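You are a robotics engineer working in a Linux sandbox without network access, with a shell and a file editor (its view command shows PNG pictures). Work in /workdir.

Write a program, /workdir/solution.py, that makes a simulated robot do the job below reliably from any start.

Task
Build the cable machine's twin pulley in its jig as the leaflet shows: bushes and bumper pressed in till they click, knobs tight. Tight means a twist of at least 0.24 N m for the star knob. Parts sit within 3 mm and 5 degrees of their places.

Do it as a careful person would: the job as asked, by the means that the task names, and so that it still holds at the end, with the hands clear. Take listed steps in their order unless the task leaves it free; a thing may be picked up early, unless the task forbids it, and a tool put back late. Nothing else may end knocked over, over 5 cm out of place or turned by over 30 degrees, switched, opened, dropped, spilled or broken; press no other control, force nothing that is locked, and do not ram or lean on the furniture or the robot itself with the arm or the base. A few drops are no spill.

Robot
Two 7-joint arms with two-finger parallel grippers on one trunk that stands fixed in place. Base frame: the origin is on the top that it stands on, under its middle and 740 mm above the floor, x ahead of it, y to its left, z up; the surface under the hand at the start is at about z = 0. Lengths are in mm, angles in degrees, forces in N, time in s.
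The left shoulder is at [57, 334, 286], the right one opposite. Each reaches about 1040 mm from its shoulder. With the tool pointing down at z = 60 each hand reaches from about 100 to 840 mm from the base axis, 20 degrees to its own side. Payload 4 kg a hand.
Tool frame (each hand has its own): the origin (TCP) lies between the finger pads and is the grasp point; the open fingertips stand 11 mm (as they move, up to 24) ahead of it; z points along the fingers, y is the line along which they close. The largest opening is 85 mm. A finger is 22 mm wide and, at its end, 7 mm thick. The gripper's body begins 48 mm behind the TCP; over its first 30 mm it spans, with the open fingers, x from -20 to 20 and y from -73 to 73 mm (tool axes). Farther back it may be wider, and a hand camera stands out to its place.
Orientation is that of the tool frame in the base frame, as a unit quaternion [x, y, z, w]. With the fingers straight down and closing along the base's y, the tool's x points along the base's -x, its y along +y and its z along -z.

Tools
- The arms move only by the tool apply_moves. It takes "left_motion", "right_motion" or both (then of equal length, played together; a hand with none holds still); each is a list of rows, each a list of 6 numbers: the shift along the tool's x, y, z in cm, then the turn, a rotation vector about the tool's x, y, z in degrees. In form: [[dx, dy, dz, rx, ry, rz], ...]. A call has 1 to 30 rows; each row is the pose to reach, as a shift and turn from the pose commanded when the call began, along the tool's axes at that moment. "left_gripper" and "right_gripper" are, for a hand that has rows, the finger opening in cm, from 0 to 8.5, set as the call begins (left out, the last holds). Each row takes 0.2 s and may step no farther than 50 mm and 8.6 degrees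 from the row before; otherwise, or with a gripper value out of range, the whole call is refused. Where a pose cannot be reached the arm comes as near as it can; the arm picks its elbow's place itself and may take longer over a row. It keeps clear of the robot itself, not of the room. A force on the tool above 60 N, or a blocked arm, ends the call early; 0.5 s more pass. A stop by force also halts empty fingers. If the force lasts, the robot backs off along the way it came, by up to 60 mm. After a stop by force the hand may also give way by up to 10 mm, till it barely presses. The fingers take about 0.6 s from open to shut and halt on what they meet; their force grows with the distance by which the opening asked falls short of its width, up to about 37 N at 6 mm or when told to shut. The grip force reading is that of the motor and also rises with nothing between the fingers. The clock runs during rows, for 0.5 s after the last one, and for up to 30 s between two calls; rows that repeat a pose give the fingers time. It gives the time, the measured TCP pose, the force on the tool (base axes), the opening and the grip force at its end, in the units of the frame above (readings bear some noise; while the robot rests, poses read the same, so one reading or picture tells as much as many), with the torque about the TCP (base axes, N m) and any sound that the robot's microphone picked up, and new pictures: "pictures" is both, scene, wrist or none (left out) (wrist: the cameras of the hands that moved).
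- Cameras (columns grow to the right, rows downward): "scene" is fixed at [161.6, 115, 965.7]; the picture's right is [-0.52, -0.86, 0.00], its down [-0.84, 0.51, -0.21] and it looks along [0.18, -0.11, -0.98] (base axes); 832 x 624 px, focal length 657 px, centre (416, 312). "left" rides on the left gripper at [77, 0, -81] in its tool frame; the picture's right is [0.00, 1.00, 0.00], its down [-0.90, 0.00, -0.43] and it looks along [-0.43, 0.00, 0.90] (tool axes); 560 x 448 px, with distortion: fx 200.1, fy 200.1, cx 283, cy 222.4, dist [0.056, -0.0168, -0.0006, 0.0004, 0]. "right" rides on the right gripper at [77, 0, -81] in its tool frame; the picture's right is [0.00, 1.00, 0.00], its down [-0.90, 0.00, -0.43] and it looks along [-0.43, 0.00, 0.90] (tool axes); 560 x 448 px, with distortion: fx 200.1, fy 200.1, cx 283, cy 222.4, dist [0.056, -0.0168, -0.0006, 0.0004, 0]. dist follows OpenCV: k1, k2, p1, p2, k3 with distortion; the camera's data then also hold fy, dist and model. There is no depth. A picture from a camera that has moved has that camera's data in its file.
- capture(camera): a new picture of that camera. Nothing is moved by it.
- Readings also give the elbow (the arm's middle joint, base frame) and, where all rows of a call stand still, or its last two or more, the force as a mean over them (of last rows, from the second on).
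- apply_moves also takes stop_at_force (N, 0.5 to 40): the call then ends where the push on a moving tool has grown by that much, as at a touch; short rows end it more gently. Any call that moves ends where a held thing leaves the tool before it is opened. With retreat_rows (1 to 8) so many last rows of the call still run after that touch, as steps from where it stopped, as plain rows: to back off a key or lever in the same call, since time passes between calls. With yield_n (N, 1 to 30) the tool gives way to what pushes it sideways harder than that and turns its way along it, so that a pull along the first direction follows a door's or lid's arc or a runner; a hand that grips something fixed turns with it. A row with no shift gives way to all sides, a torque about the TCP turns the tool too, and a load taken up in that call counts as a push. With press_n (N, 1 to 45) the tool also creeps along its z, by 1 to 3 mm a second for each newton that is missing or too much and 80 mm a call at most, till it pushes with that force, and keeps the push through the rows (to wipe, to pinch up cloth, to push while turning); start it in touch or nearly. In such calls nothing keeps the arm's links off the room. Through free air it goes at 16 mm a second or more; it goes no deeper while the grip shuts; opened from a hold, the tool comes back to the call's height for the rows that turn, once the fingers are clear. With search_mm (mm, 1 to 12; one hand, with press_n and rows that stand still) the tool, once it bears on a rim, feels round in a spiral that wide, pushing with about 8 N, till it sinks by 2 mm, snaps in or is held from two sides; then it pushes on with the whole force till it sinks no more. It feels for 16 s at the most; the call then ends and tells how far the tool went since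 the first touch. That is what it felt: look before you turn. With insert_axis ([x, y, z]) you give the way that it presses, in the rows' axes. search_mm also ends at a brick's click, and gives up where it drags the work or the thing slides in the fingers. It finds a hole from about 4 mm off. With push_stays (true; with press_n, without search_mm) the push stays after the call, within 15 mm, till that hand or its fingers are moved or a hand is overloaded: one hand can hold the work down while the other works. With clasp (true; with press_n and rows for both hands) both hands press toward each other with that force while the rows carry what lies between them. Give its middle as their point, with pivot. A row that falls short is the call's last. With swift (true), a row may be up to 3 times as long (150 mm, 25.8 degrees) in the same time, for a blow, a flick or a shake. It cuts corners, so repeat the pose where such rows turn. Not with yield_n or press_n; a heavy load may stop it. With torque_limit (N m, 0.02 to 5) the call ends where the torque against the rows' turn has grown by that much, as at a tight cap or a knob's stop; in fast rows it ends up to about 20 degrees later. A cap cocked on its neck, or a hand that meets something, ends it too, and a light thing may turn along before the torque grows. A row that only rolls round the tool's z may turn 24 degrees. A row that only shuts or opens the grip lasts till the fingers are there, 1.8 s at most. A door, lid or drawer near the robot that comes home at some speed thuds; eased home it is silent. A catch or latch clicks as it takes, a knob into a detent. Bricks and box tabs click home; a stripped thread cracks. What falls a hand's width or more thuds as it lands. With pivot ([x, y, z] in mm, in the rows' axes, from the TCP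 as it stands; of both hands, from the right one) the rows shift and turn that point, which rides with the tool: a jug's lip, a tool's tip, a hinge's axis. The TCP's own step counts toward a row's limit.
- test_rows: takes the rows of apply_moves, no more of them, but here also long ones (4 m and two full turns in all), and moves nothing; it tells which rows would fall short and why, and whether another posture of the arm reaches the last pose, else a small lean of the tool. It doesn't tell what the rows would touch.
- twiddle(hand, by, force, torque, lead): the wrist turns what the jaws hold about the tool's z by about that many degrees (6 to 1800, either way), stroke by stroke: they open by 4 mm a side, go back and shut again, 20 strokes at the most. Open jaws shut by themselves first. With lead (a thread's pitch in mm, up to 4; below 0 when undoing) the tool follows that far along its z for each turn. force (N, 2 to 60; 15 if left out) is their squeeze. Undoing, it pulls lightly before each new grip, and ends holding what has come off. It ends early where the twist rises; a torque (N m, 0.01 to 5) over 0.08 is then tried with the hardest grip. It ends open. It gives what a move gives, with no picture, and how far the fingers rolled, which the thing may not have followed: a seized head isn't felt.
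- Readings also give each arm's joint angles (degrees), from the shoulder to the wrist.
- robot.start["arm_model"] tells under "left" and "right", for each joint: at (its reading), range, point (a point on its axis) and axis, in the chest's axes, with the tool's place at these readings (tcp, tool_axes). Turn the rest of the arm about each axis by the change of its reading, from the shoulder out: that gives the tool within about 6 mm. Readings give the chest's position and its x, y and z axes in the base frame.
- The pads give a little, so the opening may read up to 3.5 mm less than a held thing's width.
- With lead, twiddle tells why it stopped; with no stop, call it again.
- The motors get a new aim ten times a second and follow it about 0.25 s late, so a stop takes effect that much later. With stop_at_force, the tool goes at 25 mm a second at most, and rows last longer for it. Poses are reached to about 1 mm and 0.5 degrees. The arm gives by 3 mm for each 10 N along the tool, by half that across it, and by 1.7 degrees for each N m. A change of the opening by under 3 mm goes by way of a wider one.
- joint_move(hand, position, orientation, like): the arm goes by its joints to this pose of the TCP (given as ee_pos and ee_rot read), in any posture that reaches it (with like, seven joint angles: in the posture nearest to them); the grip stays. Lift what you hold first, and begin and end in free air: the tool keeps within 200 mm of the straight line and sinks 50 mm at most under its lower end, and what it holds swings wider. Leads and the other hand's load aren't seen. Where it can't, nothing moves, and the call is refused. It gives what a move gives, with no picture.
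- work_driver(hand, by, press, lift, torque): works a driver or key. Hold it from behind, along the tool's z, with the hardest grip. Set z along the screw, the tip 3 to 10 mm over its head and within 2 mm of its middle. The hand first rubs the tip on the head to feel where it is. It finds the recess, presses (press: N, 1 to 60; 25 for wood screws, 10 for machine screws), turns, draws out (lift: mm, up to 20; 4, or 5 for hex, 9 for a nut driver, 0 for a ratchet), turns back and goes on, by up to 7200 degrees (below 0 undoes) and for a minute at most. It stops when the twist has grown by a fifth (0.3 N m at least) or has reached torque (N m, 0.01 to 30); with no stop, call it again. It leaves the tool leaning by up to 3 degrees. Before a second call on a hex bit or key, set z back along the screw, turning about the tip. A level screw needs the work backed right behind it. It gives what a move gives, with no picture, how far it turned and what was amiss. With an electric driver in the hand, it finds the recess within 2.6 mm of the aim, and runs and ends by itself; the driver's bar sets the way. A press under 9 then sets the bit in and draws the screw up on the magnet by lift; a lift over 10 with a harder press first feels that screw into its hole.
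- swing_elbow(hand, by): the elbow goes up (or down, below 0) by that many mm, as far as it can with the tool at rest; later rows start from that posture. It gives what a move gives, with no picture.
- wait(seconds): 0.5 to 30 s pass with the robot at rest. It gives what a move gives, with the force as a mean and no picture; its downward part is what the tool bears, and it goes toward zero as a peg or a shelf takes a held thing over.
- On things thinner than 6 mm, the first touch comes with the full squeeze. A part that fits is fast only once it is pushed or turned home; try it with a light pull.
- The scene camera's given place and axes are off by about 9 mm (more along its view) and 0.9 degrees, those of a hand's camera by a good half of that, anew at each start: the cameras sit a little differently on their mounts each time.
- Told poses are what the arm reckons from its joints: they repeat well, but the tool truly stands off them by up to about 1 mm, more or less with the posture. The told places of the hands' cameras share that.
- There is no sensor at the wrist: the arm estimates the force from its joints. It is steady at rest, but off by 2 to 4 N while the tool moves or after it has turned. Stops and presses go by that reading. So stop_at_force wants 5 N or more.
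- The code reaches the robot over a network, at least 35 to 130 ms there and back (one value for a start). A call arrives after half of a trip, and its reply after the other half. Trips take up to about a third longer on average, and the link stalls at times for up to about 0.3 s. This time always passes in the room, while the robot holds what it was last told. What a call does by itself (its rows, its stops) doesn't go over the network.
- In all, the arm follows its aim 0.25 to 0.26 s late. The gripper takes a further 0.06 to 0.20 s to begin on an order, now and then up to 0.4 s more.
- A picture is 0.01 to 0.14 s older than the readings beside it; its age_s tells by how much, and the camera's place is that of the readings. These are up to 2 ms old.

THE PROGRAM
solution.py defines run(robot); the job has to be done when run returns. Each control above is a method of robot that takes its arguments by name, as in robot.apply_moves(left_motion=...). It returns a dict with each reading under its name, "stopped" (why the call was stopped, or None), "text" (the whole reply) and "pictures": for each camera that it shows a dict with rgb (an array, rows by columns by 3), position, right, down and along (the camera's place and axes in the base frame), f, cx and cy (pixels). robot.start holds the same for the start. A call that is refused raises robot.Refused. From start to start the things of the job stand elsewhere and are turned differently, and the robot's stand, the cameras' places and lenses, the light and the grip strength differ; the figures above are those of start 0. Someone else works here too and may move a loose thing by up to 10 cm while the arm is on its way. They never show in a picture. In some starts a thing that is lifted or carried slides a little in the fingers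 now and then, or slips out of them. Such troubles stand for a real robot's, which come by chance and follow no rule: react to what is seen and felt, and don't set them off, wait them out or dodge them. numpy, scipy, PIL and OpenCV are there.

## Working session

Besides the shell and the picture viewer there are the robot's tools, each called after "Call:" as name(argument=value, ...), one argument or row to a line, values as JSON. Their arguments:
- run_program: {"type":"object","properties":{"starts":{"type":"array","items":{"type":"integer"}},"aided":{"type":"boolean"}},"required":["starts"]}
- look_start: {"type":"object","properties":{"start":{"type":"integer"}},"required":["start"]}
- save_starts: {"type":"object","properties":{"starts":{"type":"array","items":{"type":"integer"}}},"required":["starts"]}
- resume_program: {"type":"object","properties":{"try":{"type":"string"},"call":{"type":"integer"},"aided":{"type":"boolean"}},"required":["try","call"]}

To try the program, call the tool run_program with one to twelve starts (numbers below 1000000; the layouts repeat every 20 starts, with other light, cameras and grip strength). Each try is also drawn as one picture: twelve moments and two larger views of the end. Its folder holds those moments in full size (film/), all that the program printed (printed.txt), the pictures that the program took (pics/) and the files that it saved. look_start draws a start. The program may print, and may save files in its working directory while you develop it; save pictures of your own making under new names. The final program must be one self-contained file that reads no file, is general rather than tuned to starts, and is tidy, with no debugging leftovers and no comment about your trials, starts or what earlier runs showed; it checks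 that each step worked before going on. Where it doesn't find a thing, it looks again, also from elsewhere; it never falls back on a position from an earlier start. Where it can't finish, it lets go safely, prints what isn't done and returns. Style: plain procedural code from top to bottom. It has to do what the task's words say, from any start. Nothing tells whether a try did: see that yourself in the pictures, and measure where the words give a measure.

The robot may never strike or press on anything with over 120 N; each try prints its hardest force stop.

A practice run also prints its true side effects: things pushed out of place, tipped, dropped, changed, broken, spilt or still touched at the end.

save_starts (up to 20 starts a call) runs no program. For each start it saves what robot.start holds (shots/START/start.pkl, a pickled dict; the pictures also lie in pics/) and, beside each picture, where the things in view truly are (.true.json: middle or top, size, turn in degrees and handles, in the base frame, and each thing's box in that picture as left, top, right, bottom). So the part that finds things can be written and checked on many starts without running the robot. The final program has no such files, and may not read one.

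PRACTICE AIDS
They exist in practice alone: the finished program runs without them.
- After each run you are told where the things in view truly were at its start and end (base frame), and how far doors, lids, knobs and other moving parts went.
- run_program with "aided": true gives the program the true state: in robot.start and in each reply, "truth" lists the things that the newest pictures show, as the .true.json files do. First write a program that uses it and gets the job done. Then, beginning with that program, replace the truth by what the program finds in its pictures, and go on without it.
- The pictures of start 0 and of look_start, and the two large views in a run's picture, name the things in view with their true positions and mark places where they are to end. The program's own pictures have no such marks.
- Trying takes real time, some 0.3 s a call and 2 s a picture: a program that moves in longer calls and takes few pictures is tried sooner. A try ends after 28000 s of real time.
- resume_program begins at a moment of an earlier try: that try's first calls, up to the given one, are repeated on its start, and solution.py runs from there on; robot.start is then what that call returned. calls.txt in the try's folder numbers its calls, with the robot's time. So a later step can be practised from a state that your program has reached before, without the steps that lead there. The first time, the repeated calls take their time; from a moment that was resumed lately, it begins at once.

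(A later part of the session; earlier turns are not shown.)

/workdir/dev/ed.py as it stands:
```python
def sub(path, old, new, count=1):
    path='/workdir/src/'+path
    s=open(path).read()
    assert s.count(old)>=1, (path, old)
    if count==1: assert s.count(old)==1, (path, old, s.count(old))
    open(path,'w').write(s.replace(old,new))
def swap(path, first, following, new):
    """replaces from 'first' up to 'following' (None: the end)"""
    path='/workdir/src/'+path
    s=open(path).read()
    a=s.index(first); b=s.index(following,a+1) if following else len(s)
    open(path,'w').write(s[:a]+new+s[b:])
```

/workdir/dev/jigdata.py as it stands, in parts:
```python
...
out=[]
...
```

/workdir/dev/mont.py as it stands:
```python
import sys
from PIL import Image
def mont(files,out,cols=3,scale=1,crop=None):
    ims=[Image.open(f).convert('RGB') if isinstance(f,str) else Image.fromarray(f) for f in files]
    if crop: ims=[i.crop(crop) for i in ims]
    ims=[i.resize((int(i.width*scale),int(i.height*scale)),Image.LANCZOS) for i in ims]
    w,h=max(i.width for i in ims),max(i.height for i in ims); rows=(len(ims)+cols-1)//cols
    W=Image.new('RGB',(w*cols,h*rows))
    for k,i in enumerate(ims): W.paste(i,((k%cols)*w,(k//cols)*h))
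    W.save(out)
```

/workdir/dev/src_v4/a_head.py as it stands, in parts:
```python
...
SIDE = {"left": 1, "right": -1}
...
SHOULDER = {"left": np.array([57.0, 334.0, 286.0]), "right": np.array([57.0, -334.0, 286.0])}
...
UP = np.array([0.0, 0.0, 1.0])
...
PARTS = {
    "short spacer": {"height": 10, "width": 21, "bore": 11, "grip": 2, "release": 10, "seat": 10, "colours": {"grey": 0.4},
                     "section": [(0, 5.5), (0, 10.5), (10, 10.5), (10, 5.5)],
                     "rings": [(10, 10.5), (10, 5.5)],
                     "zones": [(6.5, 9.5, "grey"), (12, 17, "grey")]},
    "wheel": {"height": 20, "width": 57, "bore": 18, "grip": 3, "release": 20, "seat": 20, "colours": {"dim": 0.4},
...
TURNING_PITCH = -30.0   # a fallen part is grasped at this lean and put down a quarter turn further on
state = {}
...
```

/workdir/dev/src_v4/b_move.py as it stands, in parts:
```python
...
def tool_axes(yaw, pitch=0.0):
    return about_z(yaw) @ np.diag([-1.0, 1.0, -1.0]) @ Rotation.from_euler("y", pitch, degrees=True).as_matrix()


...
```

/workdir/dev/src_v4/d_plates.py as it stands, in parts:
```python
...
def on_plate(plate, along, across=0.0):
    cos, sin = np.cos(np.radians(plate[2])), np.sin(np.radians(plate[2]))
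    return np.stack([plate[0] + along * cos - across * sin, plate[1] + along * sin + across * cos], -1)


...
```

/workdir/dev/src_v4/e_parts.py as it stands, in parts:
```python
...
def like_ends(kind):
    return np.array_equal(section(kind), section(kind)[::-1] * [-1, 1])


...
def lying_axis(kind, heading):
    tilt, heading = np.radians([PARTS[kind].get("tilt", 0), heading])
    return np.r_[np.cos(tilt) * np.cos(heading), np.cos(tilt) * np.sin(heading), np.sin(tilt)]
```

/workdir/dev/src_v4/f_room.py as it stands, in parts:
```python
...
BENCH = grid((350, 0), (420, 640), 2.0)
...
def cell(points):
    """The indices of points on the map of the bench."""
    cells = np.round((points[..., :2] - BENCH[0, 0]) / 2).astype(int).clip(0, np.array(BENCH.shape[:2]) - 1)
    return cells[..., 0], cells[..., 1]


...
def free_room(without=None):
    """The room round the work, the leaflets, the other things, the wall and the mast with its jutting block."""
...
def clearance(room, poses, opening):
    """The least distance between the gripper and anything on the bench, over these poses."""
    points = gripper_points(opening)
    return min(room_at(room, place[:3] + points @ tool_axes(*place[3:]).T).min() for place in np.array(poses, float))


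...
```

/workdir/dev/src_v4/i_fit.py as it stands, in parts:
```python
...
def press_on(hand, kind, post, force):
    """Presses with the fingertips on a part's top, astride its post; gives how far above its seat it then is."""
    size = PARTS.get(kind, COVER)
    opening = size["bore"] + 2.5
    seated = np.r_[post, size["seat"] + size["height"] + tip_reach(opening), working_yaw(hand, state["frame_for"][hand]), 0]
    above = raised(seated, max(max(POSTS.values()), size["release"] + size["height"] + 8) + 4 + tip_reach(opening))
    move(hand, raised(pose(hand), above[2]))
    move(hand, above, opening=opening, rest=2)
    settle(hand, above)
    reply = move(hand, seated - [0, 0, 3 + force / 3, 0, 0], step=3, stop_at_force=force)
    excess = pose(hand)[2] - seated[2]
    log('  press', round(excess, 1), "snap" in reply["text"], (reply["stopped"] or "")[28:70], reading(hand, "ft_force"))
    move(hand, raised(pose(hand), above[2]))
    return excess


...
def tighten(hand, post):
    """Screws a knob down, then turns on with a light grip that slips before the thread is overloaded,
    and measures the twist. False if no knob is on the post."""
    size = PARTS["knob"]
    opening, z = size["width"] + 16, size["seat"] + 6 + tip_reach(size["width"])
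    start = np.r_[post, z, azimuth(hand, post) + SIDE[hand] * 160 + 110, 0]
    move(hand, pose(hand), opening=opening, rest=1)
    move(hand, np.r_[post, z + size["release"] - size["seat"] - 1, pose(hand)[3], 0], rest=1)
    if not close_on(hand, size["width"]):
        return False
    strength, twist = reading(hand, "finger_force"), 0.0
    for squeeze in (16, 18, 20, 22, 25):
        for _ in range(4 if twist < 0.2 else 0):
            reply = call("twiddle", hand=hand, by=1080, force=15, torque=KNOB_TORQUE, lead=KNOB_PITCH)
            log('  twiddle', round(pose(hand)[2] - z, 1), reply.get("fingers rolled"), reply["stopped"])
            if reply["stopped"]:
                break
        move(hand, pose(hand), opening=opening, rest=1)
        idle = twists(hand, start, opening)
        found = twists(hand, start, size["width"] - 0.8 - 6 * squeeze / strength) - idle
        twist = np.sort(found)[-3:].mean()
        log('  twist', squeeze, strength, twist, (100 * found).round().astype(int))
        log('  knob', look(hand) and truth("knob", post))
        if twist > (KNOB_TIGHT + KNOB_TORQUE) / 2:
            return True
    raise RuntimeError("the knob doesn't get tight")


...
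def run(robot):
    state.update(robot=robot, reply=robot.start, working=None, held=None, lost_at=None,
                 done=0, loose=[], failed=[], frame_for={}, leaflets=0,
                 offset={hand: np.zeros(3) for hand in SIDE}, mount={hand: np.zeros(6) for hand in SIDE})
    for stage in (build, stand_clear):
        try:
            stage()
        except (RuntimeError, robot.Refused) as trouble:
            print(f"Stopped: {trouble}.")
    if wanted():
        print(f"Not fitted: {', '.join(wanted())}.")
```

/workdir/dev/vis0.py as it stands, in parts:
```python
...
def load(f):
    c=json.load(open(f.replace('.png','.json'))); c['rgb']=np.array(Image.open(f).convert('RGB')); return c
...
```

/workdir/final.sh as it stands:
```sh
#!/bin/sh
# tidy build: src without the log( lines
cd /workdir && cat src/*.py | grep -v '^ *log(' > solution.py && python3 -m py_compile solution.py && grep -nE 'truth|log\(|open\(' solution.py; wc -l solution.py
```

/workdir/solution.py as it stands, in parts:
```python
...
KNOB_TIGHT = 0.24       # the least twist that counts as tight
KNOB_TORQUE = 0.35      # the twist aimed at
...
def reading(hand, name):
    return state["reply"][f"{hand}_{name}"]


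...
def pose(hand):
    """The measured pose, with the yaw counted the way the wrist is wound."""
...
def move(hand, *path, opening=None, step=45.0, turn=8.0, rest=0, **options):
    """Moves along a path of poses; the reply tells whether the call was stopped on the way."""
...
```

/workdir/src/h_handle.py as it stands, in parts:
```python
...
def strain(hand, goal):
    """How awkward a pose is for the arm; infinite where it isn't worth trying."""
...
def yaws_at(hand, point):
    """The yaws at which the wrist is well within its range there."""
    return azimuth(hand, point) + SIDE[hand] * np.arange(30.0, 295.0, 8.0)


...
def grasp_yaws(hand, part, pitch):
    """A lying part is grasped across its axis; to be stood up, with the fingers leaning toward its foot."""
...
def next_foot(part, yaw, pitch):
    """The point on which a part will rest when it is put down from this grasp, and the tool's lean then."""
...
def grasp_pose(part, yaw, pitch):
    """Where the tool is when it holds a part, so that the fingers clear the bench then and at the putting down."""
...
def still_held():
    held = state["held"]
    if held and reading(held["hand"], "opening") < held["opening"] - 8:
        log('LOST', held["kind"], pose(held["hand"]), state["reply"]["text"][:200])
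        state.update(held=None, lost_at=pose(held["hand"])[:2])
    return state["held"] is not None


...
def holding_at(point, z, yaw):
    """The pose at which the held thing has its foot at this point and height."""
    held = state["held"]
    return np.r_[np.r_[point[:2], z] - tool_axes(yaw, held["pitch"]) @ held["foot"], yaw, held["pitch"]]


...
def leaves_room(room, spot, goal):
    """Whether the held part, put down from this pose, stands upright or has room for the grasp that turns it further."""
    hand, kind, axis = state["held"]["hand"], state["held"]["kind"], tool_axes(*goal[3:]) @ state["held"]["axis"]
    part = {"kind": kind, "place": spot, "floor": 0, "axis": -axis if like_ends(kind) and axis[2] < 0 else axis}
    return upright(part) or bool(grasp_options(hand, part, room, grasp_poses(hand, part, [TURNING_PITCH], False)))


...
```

Call:
resume_program(
  try="028_start18",
  call=1078,
  aided=true,
)

```text
start 18: the program ran to its end; ended at 2146 s after 96 calls; force stops 0; side effects: none; picture: runs/029_start18/film.png
truly, at the start (base frame, mm): short spacer middle [271.0, 206.0, 5.0], turned 109.0 degrees; pulley wheel middle [242.0, 282.0, 10.0], turned 45.0 degrees; cable guard middle [184.0, 106.0, 20.0], turned 51.0 degrees; short spacer middle [128.0, -63.0, 5.0], turned 109.0 degrees; pulley wheel middle [183.0, -165.0, 10.0], turned 165.0 degrees; cable guard middle [355.0, -155.0, 20.0], turned -162.0 degrees; long spacer middle [182.0, -37.0, 20.0], turned 124.0 degrees; cover plate middle [386.0, 10.0, 15.0], turned -90.0 degrees; brass bush middle [341.0, 162.0, 14.0], turned -143.0 degrees; star knob middle [11.0, -87.0, 9.0], turned -144.0 degrees; brass bush middle [170.0, -313.0, 14.0], turned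 -88.0 degrees; star knob middle [149.0, 15.0, 9.0], turned -159.0 degrees; rubber bumper middle [312.0, -225.0, 9.0], turned 103.0 degrees; tap leaflet middle [465.0, -510.0, 133.0], turned -90.0 degrees; pulley leaflet middle [553.0, 64.0, 133.0], turned -89.0 degrees; pulley frame middle [276.0, 10.0, 38.0], turned -90.0 degrees
truly, at the end (base frame, mm): pulley wheel middle [277.0, 56.0, 30.0], turned -172.0 degrees; pulley wheel middle [276.0, -36.0, 30.0], turned 132.0 degrees; cover plate middle [277.0, 10.0, 51.0], turned -90.0 degrees; star knob middle [276.0, 56.0, 63.0], turned 147.0 degrees; star knob middle [276.0, -36.0, 63.0], turned -54.0 degrees; rubber bumper middle [276.0, 10.0, 64.0], turned 162.0 degrees; pulley leaflet middle [553.0, 64.0, 133.0], turned -89.0 degrees; locker eight key middle [364.0, 390.0, 6.0], turned -92.0 degrees; tap lever middle [223.0, -360.0, 9.0], turned -90.0 degrees; locker ten key middle [274.0, 390.0, 6.0], turned -85.0 degrees; worn valve middle [306.0, -420.0, 24.0], turned -90.0 degrees; tap leaflet middle [465.0, -510.0, 133.0], turned -90.0 degrees; pulley frame middle [276.0, 10.0, 38.0], turned -90.0 degrees; locker six key middle [364.0, 455.0, 6.0], turned -100.0 degrees; valve spring middle [226.0, -420.0, 11.0], turned -90.0 degrees; locker thirteen key middle [184.0, 390.0, 6.0], turned -86.0 degrees
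```

```bash
cd /workdir; cat runs/029_start18/log.txt | cut -c1-260; cat runs/029_start18/printed.txt
```

```text
[0] ==== bumper 0.0 2001.8
[2] plan left [ 191.9 -123.6   28.8   30.1  -30. ] 37.0 2
[4] look bumper [ 204.2 -116.4] [ 204.2 -116.4] 0.68
[11] closed 20.4 [ 192.  -123.3   29.    30.   -30.3] [-11.1  -0.   29.6] ([205.0, -116.0, 10.0], [1.0, 19.0], 180, -126.0)
[13] put down [ 221.7 -147.9   24.5  -11.1   60. ] 2
[19]   bears [-0.  -0.4  1.2 -0.   0. ]
[32] CLOSE 3 [ 202. -144.] 0 12 {'kind': 'bumper', 'place': array([ 203.6, -145. ]), 'floor': 0, 'axis': array([-1. ,  0.2,  0. ]), 'standing': False, 'score': 0.6277160164695116}
[34] plan left [ 188.1 -141.8   28.8  -11.8  -30. ] 37.0 2
[36] look bumper [ 203.6 -145. ] [ 203.6 -145. ] 0.65
[43] closed 21.2 [ 188.  -141.9   28.7  -11.7  -30. ] [-12.5   0.   28.1] ([205.0, -145.0, 11.0], [-3.0, 25.0], 88, -91.0)
[45] put down [ 168.5 -148.7   24.9  195.1   60. ] 2
[51]   bears [-0.3 -0.3  0.9 -0.1  0. ]
[65] CLOSE 3 [ 186. -144.] 0 12 {'kind': 'bumper', 'place': array([ 185. , -145.5]), 'floor': 0, 'axis': array([0., 0., 1.]), 'standing': True, 'score': 0.5694133639335632}
[67] plan left [ 185.  -145.5   27.   106.9    0. ] 37.0 2
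[69] look bumper [ 185.  -145.5] [ 185.1 -145.7] 0.56
[76] closed 21.2 [ 185.5 -145.6   27.8  107.2    0. ] [ 0.   0.  27.8] ([186.0, -144.0, 10.0], [0.0, 19.0], 0, -180.0)
[80]   slide 0.0 0.63199776 0.63199776 [277.1   8.2 118.5  89.7   0.2] [ 0.   0.  27.8] ([277.0, 10.0, 100.0], [91.0, 109.0], 0, 163.0)
[85]    HEARD heard: snap
[85]   lower 54.3  [ -0.5  -0.  -17.7  -0.   -0.2] 21.2
[90]   press -0.8 False ): the force on the tool changed by as muc [0.9, 0.7, 1.7]
[93]   seen 0.5674785 ([276.0, 10.0, 64.0], [55.0, 73.0], 0, 162.0)
[93] after True
```

```bash
cd /workdir; cat > dev/t_spots.py <<'E'
import sys,time; sys.path.insert(0,'/workdir/dev')
exec(open('/workdir/dev/off.py').read())
rng=np.random.default_rng(0)
for run_ in sorted(glob.glob('runs/028_start*')):
    f=sorted(glob.glob(run_+'/state_*.pkl'),key=lambda s:int(s.split('_')[-1][:-4]))[0]
    state.update(pickle.load(open(f,'rb'))); room=free_room(); out=[]
    for kind in ('wheel','bush','guard','knob','short spacer'):
        for hand in SIDE:
            for how in ('lying','down'):
                at=on_plate(state['frame'],rng.uniform(-100,100),rng.uniform(-60,60))
                part={'kind':kind,'place':at,'floor':0,'axis':lying_axis(kind,rng.uniform(0,360)) if how=='lying' else -UP,'standing':False}
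                if how=='down' and like_ends(kind): continue
                pitch=0 if how=='lying' else TURNING_PITCH
                yaws=grasp_yaws(hand,part,pitch); goal=grasp_pose(part,yaws[len(yaws)//2],pitch); axes=tool_axes(*goal[3:])
                foot,p2=next_foot(part,*goal[3:])
                state['held']=held={'kind':kind,'hand':hand,'foot':axes.T@(foot-goal[:3])*[1,0,1],'pitch':p2,'axis':axes.T@part['axis']}
                opening=PARTS[kind]['width']+12
                spots = BENCH[::8, ::8].reshape(-1, 2)
                merit = np.minimum(room[0, ::8, ::8].ravel(), 70) - np.linalg.norm(spots - at, axis=1) / 12
                easy = (np.abs(np.linalg.norm(spots - SHOULDER[hand][:2], axis=1) - 400) < 110) & (spots[:, 0] > 170)
                easy &= (spots[:, 0] < state["frame"][0] + 40) & (np.abs(spots[:, 1] - state["frame"][1]) < 330)
                a=b=0
                for spot in spots[np.argsort(-(merit - 1000 * ~easy))[:60:3]]:
                    goals = [holding_at(spot, 0, yaw) for yaw in yaws_at(hand, spot)[::2]]
                    goals = [g for g in goals if strain(hand, g) < np.inf and clearance(room, [g], opening) > 6]
                    a+=bool(goals); b+=any(leaves_room(room,spot,g) for g in goals)
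                out.append('%s%s%s %d/%d'%(kind[:2],hand[0],how[0],b,a))
    print(run_, state['done'], ' '.join(out))
E
time python3 dev/t_spots.py
```

```text
runs/028_start11 1 whll 20/20 whld 16/20 whrl 18/18 whrd 15/20 bull 20/20 buld 20/20 burl 20/20 burd 15/17 gull 20/20 gurl 20/20 knll 20/20 knld 20/20 knrl 20/20 knrd 18/18 shll 20/20 shrl 20/20
runs/028_start12 1 whll 20/20 whld 19/20 whrl 18/20 whrd 19/20 bull 20/20 buld 20/20 burl 20/20 burd 19/20 gull 20/20 gurl 20/20 knll 20/20 knld 18/19 knrl 20/20 knrd 18/20 shll 20/20 shrl 20/20
runs/028_start13 0 whll 20/20 whld 20/20 whrl 20/20 whrd 20/20 bull 20/20 buld 20/20 burl 20/20 burd 20/20 gull 20/20 gurl 20/20 knll 20/20 knld 20/20 knrl 20/20 knrd 20/20 shll 20/20 shrl 20/20
runs/028_start14 1 whll 20/20 whld 20/20 whrl 20/20 whrd 20/20 bull 20/20 buld 20/20 burl 20/20 burd 20/20 gull 20/20 gurl 20/20 knll 20/20 knld 20/20 knrl 20/20 knrd 20/20 shll 20/20 shrl 20/20
runs/028_start15 2 whll 14/14 whld 5/14 whrl 14/15 whrd 9/18 bull 12/13 buld 3/10 burl 14/14 burd 8/13 gull 14/14 gurl 14/14 knll 11/14 knld 4/12 knrl 12/14 knrd 7/13 shll 11/12 shrl 16/16
runs/028_start16 1 whll 20/20 whld 12/20 whrl 20/20 whrd 17/20 bull 20/20 buld 19/20 burl 20/20 burd 19/20 gull 20/20 gurl 20/20 knll 20/20 knld 16/19 knrl 20/20 knrd 19/19 shll 20/20 shrl 20/20
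runs/028_start17 1 whll 20/20 whld 16/20 whrl 20/20 whrd 17/20 bull 20/20 buld 20/20 burl 20/20 burd 19/20 gull 20/20 gurl 20/20 knll 20/20 knld 20/20 knrl 20/20 knrd 17/20 shll 20/20 shrl 20/20
runs/028_start18 3 whll 3/9 whld 0/7 whrl 9/9 whrd 6/11 bull 3/6 buld 3/3 burl 7/8 burd 5/9 gull 6/7 gurl 8/9 knll 8/8 knld 1/1 knrl 9/10 knrd 1/6 shll 6/8 shrl 10/12
real	0m19.275s
user	0m18.755s
sys	0m0.450s
```

```bash
cd /workdir; cat > /tmp/e.py <<'E'
exec(open('/workdir/dev/ed.py').read())
sub('h_handle.py','''    for spot in spots[np.argsort(-(merit - 1000 * ~easy))[:60:3]]:
''','''    for spot in spots[np.argsort(-merit - 35 * easy)[:180:3]]:
''')
E
python3 /tmp/e.py
python3 - <<'E'
s=open('/workdir/dev/t_spots.py').read()
s=s.replace("a=b=0","a=b=0; first=None").replace("np.argsort(-(merit - 1000 * ~easy))[:60:3]","np.argsort(-merit - 35 * easy)[:180:3]")
s=s.replace("a+=bool(goals); b+=any(leaves_room(room,spot,g) for g in goals)","a+=bool(goals); ok=any(leaves_room(room,spot,g) for g in goals); b+=ok\n                    if ok and first is None: first=(int(spot[0]),int(spot[1]),int(room[(0,*cell(spot))]))")
s=s.replace("'%s%s%s %d/%d'%(kind[:2],hand[0],how[0],b,a)","'%s%s%s %d %s'%(kind[:2],hand[0],how[0],b,first)").replace("for run_ in sorted(glob.glob('runs/028_start*')):","for run_ in ['runs/028_start15','runs/028_start18','runs/028_start16']:")
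open('/workdir/dev/t_spots.py','w').write(s)
E
time python3 dev/t_spots.py
```

```text
runs/028_start15 2 whll 43 (186, -16, 49) whld 30 (186, 32, 46) whrl 33 (186, 48, 49) whrd 39 (186, 0, 47) bull 47 (186, 48, 49) buld 22 (42, -160, 83) burl 23 (186, -48, 49) burd 32 (186, 80, 49) gull 47 (186, -48, 49) gurl 25 (186, -48, 49) knll 42 (186, -16, 49) knld 27 (314, 192, 38) knrl 23 (186, -48, 49) knrd 26 (186, 48, 49) shll 43 (186, -32, 49) shrl 37 (186, 48, 49)
runs/028_start18 3 whll 20 (298, 240, 76) whld 47 (234, -192, 72) whrl 29 (298, -160, 47) whrd 41 (234, -192, 72) bull 35 (202, 16, 33) buld 55 (250, 208, 73) burl 48 (298, -160, 47) burd 42 (298, -160, 47) gull 25 (202, 32, 33) gurl 38 (298, -160, 47) knll 18 (202, 64, 33) knld 52 (266, 208, 73) knrl 48 (202, 64, 33) knrd 48 (298, -160, 47) shll 19 (202, 64, 33) shrl 54 (266, 208, 73)
runs/028_start16 1 whll 58 (410, 288, 83) whld 48 (394, 272, 64) whrl 55 (266, 64, 58) whrd 45 (378, -256, 62) bull 59 (410, 288, 83) buld 41 (266, 64, 58) burl 57 (266, 64, 58) burd 29 (266, 64, 58) gull 59 (266, 64, 58) gurl 55 (394, -272, 75) knll 59 (266, 64, 58) knld 45 (394, 288, 80) knrl 52 (266, 64, 58) knrd 27 (266, 64, 58) shll 58 (266, 64, 58) shrl 56 (266, 64, 58)
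real	0m17.107s
user	0m17.055s
sys	0m0.240s
```

```bash
cd /workdir; for d in runs/018_* runs/025_* runs/026_*; do echo $d snaps=$(grep -c 'HEARD.*snap' $d/log.txt) other=$(grep HEARD $d/log.txt | grep -v snap | sed 's/.*heard: //' | tr '\n' ',') press=$(grep '   press' $d/log.txt | awk '{printf "%s/%s ", $3, substr($4,1,1)}') twist=$(grep '   twist' $d/log.txt | awk '{printf "%s ", $5}'); done
```

```text
runs/018_start20 snaps=3 other= press=0.8/T 0.3/T -0.3/F twist=0.32 0.35
runs/018_start21 snaps=3 other= press=0.3/T 0.3/T -0.3/F twist=0.45 0.41
runs/018_start22 snaps=0 other= press=-6.0/F twist=
runs/018_start23 snaps=3 other=thud, press=0.1/T 0.2/T -0.4/F twist=0.33 0.4
runs/018_start24 snaps=3 other= press=-6.1/F 0.1/T 0.3/T -0.6/F twist=0.38 0.4
runs/018_start25 snaps=3 other= press=0.2/T 0.4/T -0.4/F twist=0.49 0.28 0.27 0.31
runs/018_start26 snaps=3 other= press=0.5/T 0.2/T -0.3/F twist=0.25 0.24 0.38 0.41
runs/018_start27 snaps=2 other= press=0.8/T 0.8/T twist=
runs/018_start28 snaps=3 other=thud, press=0.5/T 0.5/T 0.1/F twist=0.45 0.47
runs/018_start29 snaps=0 other= press= twist=
runs/025_start30 snaps=3 other= press=0.3/T 0.4/T -0.6/F twist=0.36 0.33
runs/025_start31 snaps=3 other= press=-0.2/T 0.4/T -0.7/F twist=0.43 0.3
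runs/025_start32 snaps=3 other= press=0.2/T 0.2/T -0.2/F twist=0.31 0.34
runs/025_start33 snaps=3 other= press=0.7/T 0.6/T 0.0/F twist=0.42 0.31
runs/025_start34 snaps=3 other= press=0.6/T 0.7/T 0.3/F twist=0.31 0.29 0.31
runs/025_start35 snaps=3 other= press=0.5/T 0.7/T 0.1/T twist=0.35 0.28 0.37
runs/025_start36 snaps=3 other=thud, press=-5.8/F 0.7/T 0.4/T -0.9/T twist=0.36 0.33
runs/025_start37 snaps=3 other= press=0.2/T 0.2/T -0.2/F twist=0.43 0.38
runs/025_start38 snaps=2 other= press=0.1/T 0.2/T twist=
runs/025_start39 snaps=3 other= press=-0.0/T 0.4/T -0.6/F twist=0.28 0.43 0.35
runs/025_start47 snaps=3 other= press=0.6/T 0.4/T -0.5/F twist=0.37 0.31
runs/025_start49 snaps=0 other= press= twist=
runs/026_start42 snaps=3 other= press=0.0/T -0.1/T -0.5/T twist=0.36 0.38
runs/026_start48 snaps=3 other= press=0.2/T -0.0/T -0.4/F twist=0.44 0.4
runs/026_start58 snaps=3 other= press=0.6/F 0.1/T 0.4/T -0.1/F twist=0.27 0.3 0.38
runs/026_start69 snaps=3 other= press=0.6/T 0.1/T 0.1/F twist=0.38 0.2 0.29 0.38
```

```bash
cd /workdir; cat > /tmp/e.py <<'E'
exec(open('/workdir/dev/ed.py').read())
sub('h_handle.py','''        state.update(held=None, lost_at=pose(held["hand"])[:2])
''','''        print(f"The {held['kind']} has slipped out of the fingers.")
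        state.update(held=None, lost_at=pose(held["hand"])[:2])
''')
sub('i_fit.py','''        if twist > (KNOB_TIGHT + KNOB_TORQUE) / 2:
''','''        if twist > (KNOB_TIGHT + KNOB_TORQUE) / 2:
            print(f"The knob is tight at {twist:.2f} N m.")
''')
sub('i_fit.py','''        except (RuntimeError, robot.Refused) as trouble:
''','''        except Exception as trouble:
''')
E
python3 /tmp/e.py; ./final.sh; rm -rf dev/src_v5; cp -r src dev/src_v5; python3 - <<'E'
import ast,re
src=open('/workdir/solution.py').read(); t=ast.parse(src)
names=[n.id for n in ast.walk(t) if isinstance(n,ast.Name) and isinstance(n.ctx,ast.Load)]
for n in t.body:
    if isinstance(n,ast.FunctionDef):
        if n.name not in names and n.name!='run': print('unused fn',n.name)
        st={x.id for x in ast.walk(n) if isinstance(x,ast.Name) and isinstance(x.ctx,ast.Store)}|{a.arg for a in n.args.args}
        ld={x.id for x in ast.walk(n) if isinstance(x,ast.Name) and isinstance(x.ctx,ast.Load)}
        if st-ld-{'_'}: print(n.name, st-ld-{'_'})
    if isinstance(n,ast.Assign) and n.targets[0].id not in names: print('unused const',n.targets[0].id)
print(max(map(len,src.split('\n'))), sorted(set(re.findall(r'state\["(\w+)"\]',src))))
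E
```

```text
617:def in_the_open(point):
893:        if part["kind"] in missing() and part["score"] > 0.3 and in_the_open(part["place"]):
952:    return [spot for spot in spots if in_the_open(spot)][:8]
1589 solution.py
press_on {'reply'}
133 ['clutter', 'cover', 'done', 'failed', 'first_clutter', 'frame', 'frame_for', 'held', 'leaflets', 'loose', 'lost_at', 'mount', 'offset', 'reply', 'robot', 'stand', 'working']
```

```bash
cd /workdir; cat > /tmp/e.py <<'E'
exec(open('/workdir/dev/ed.py').read())
sub('i_fit.py','''    reply = move(hand, seated - [0, 0, 3 + force / 3, 0, 0], step=3, stop_at_force=force)
''','''    move(hand, seated - [0, 0, 3 + force / 3, 0, 0], step=3, stop_at_force=force)
''')
sub('i_fit.py','''"snap" in reply["text"], (reply["stopped"] or "")[28:70], reading(hand, "ft_force"))''','''"snap" in state["reply"]["text"], reading(hand, "ft_force"))''')
E
python3 /tmp/e.py; ./final.sh; rm -rf dev/src_v5; cp -r src dev/src_v5; md5sum solution.py
```

```text
617:def in_the_open(point):
893:        if part["kind"] in missing() and part["score"] > 0.3 and in_the_open(part["place"]):
952:    return [spot for spot in spots if in_the_open(spot)][:8]
1589 solution.py
f01e76d9ed09d528ac1ef460e6d86c15  solution.py
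```

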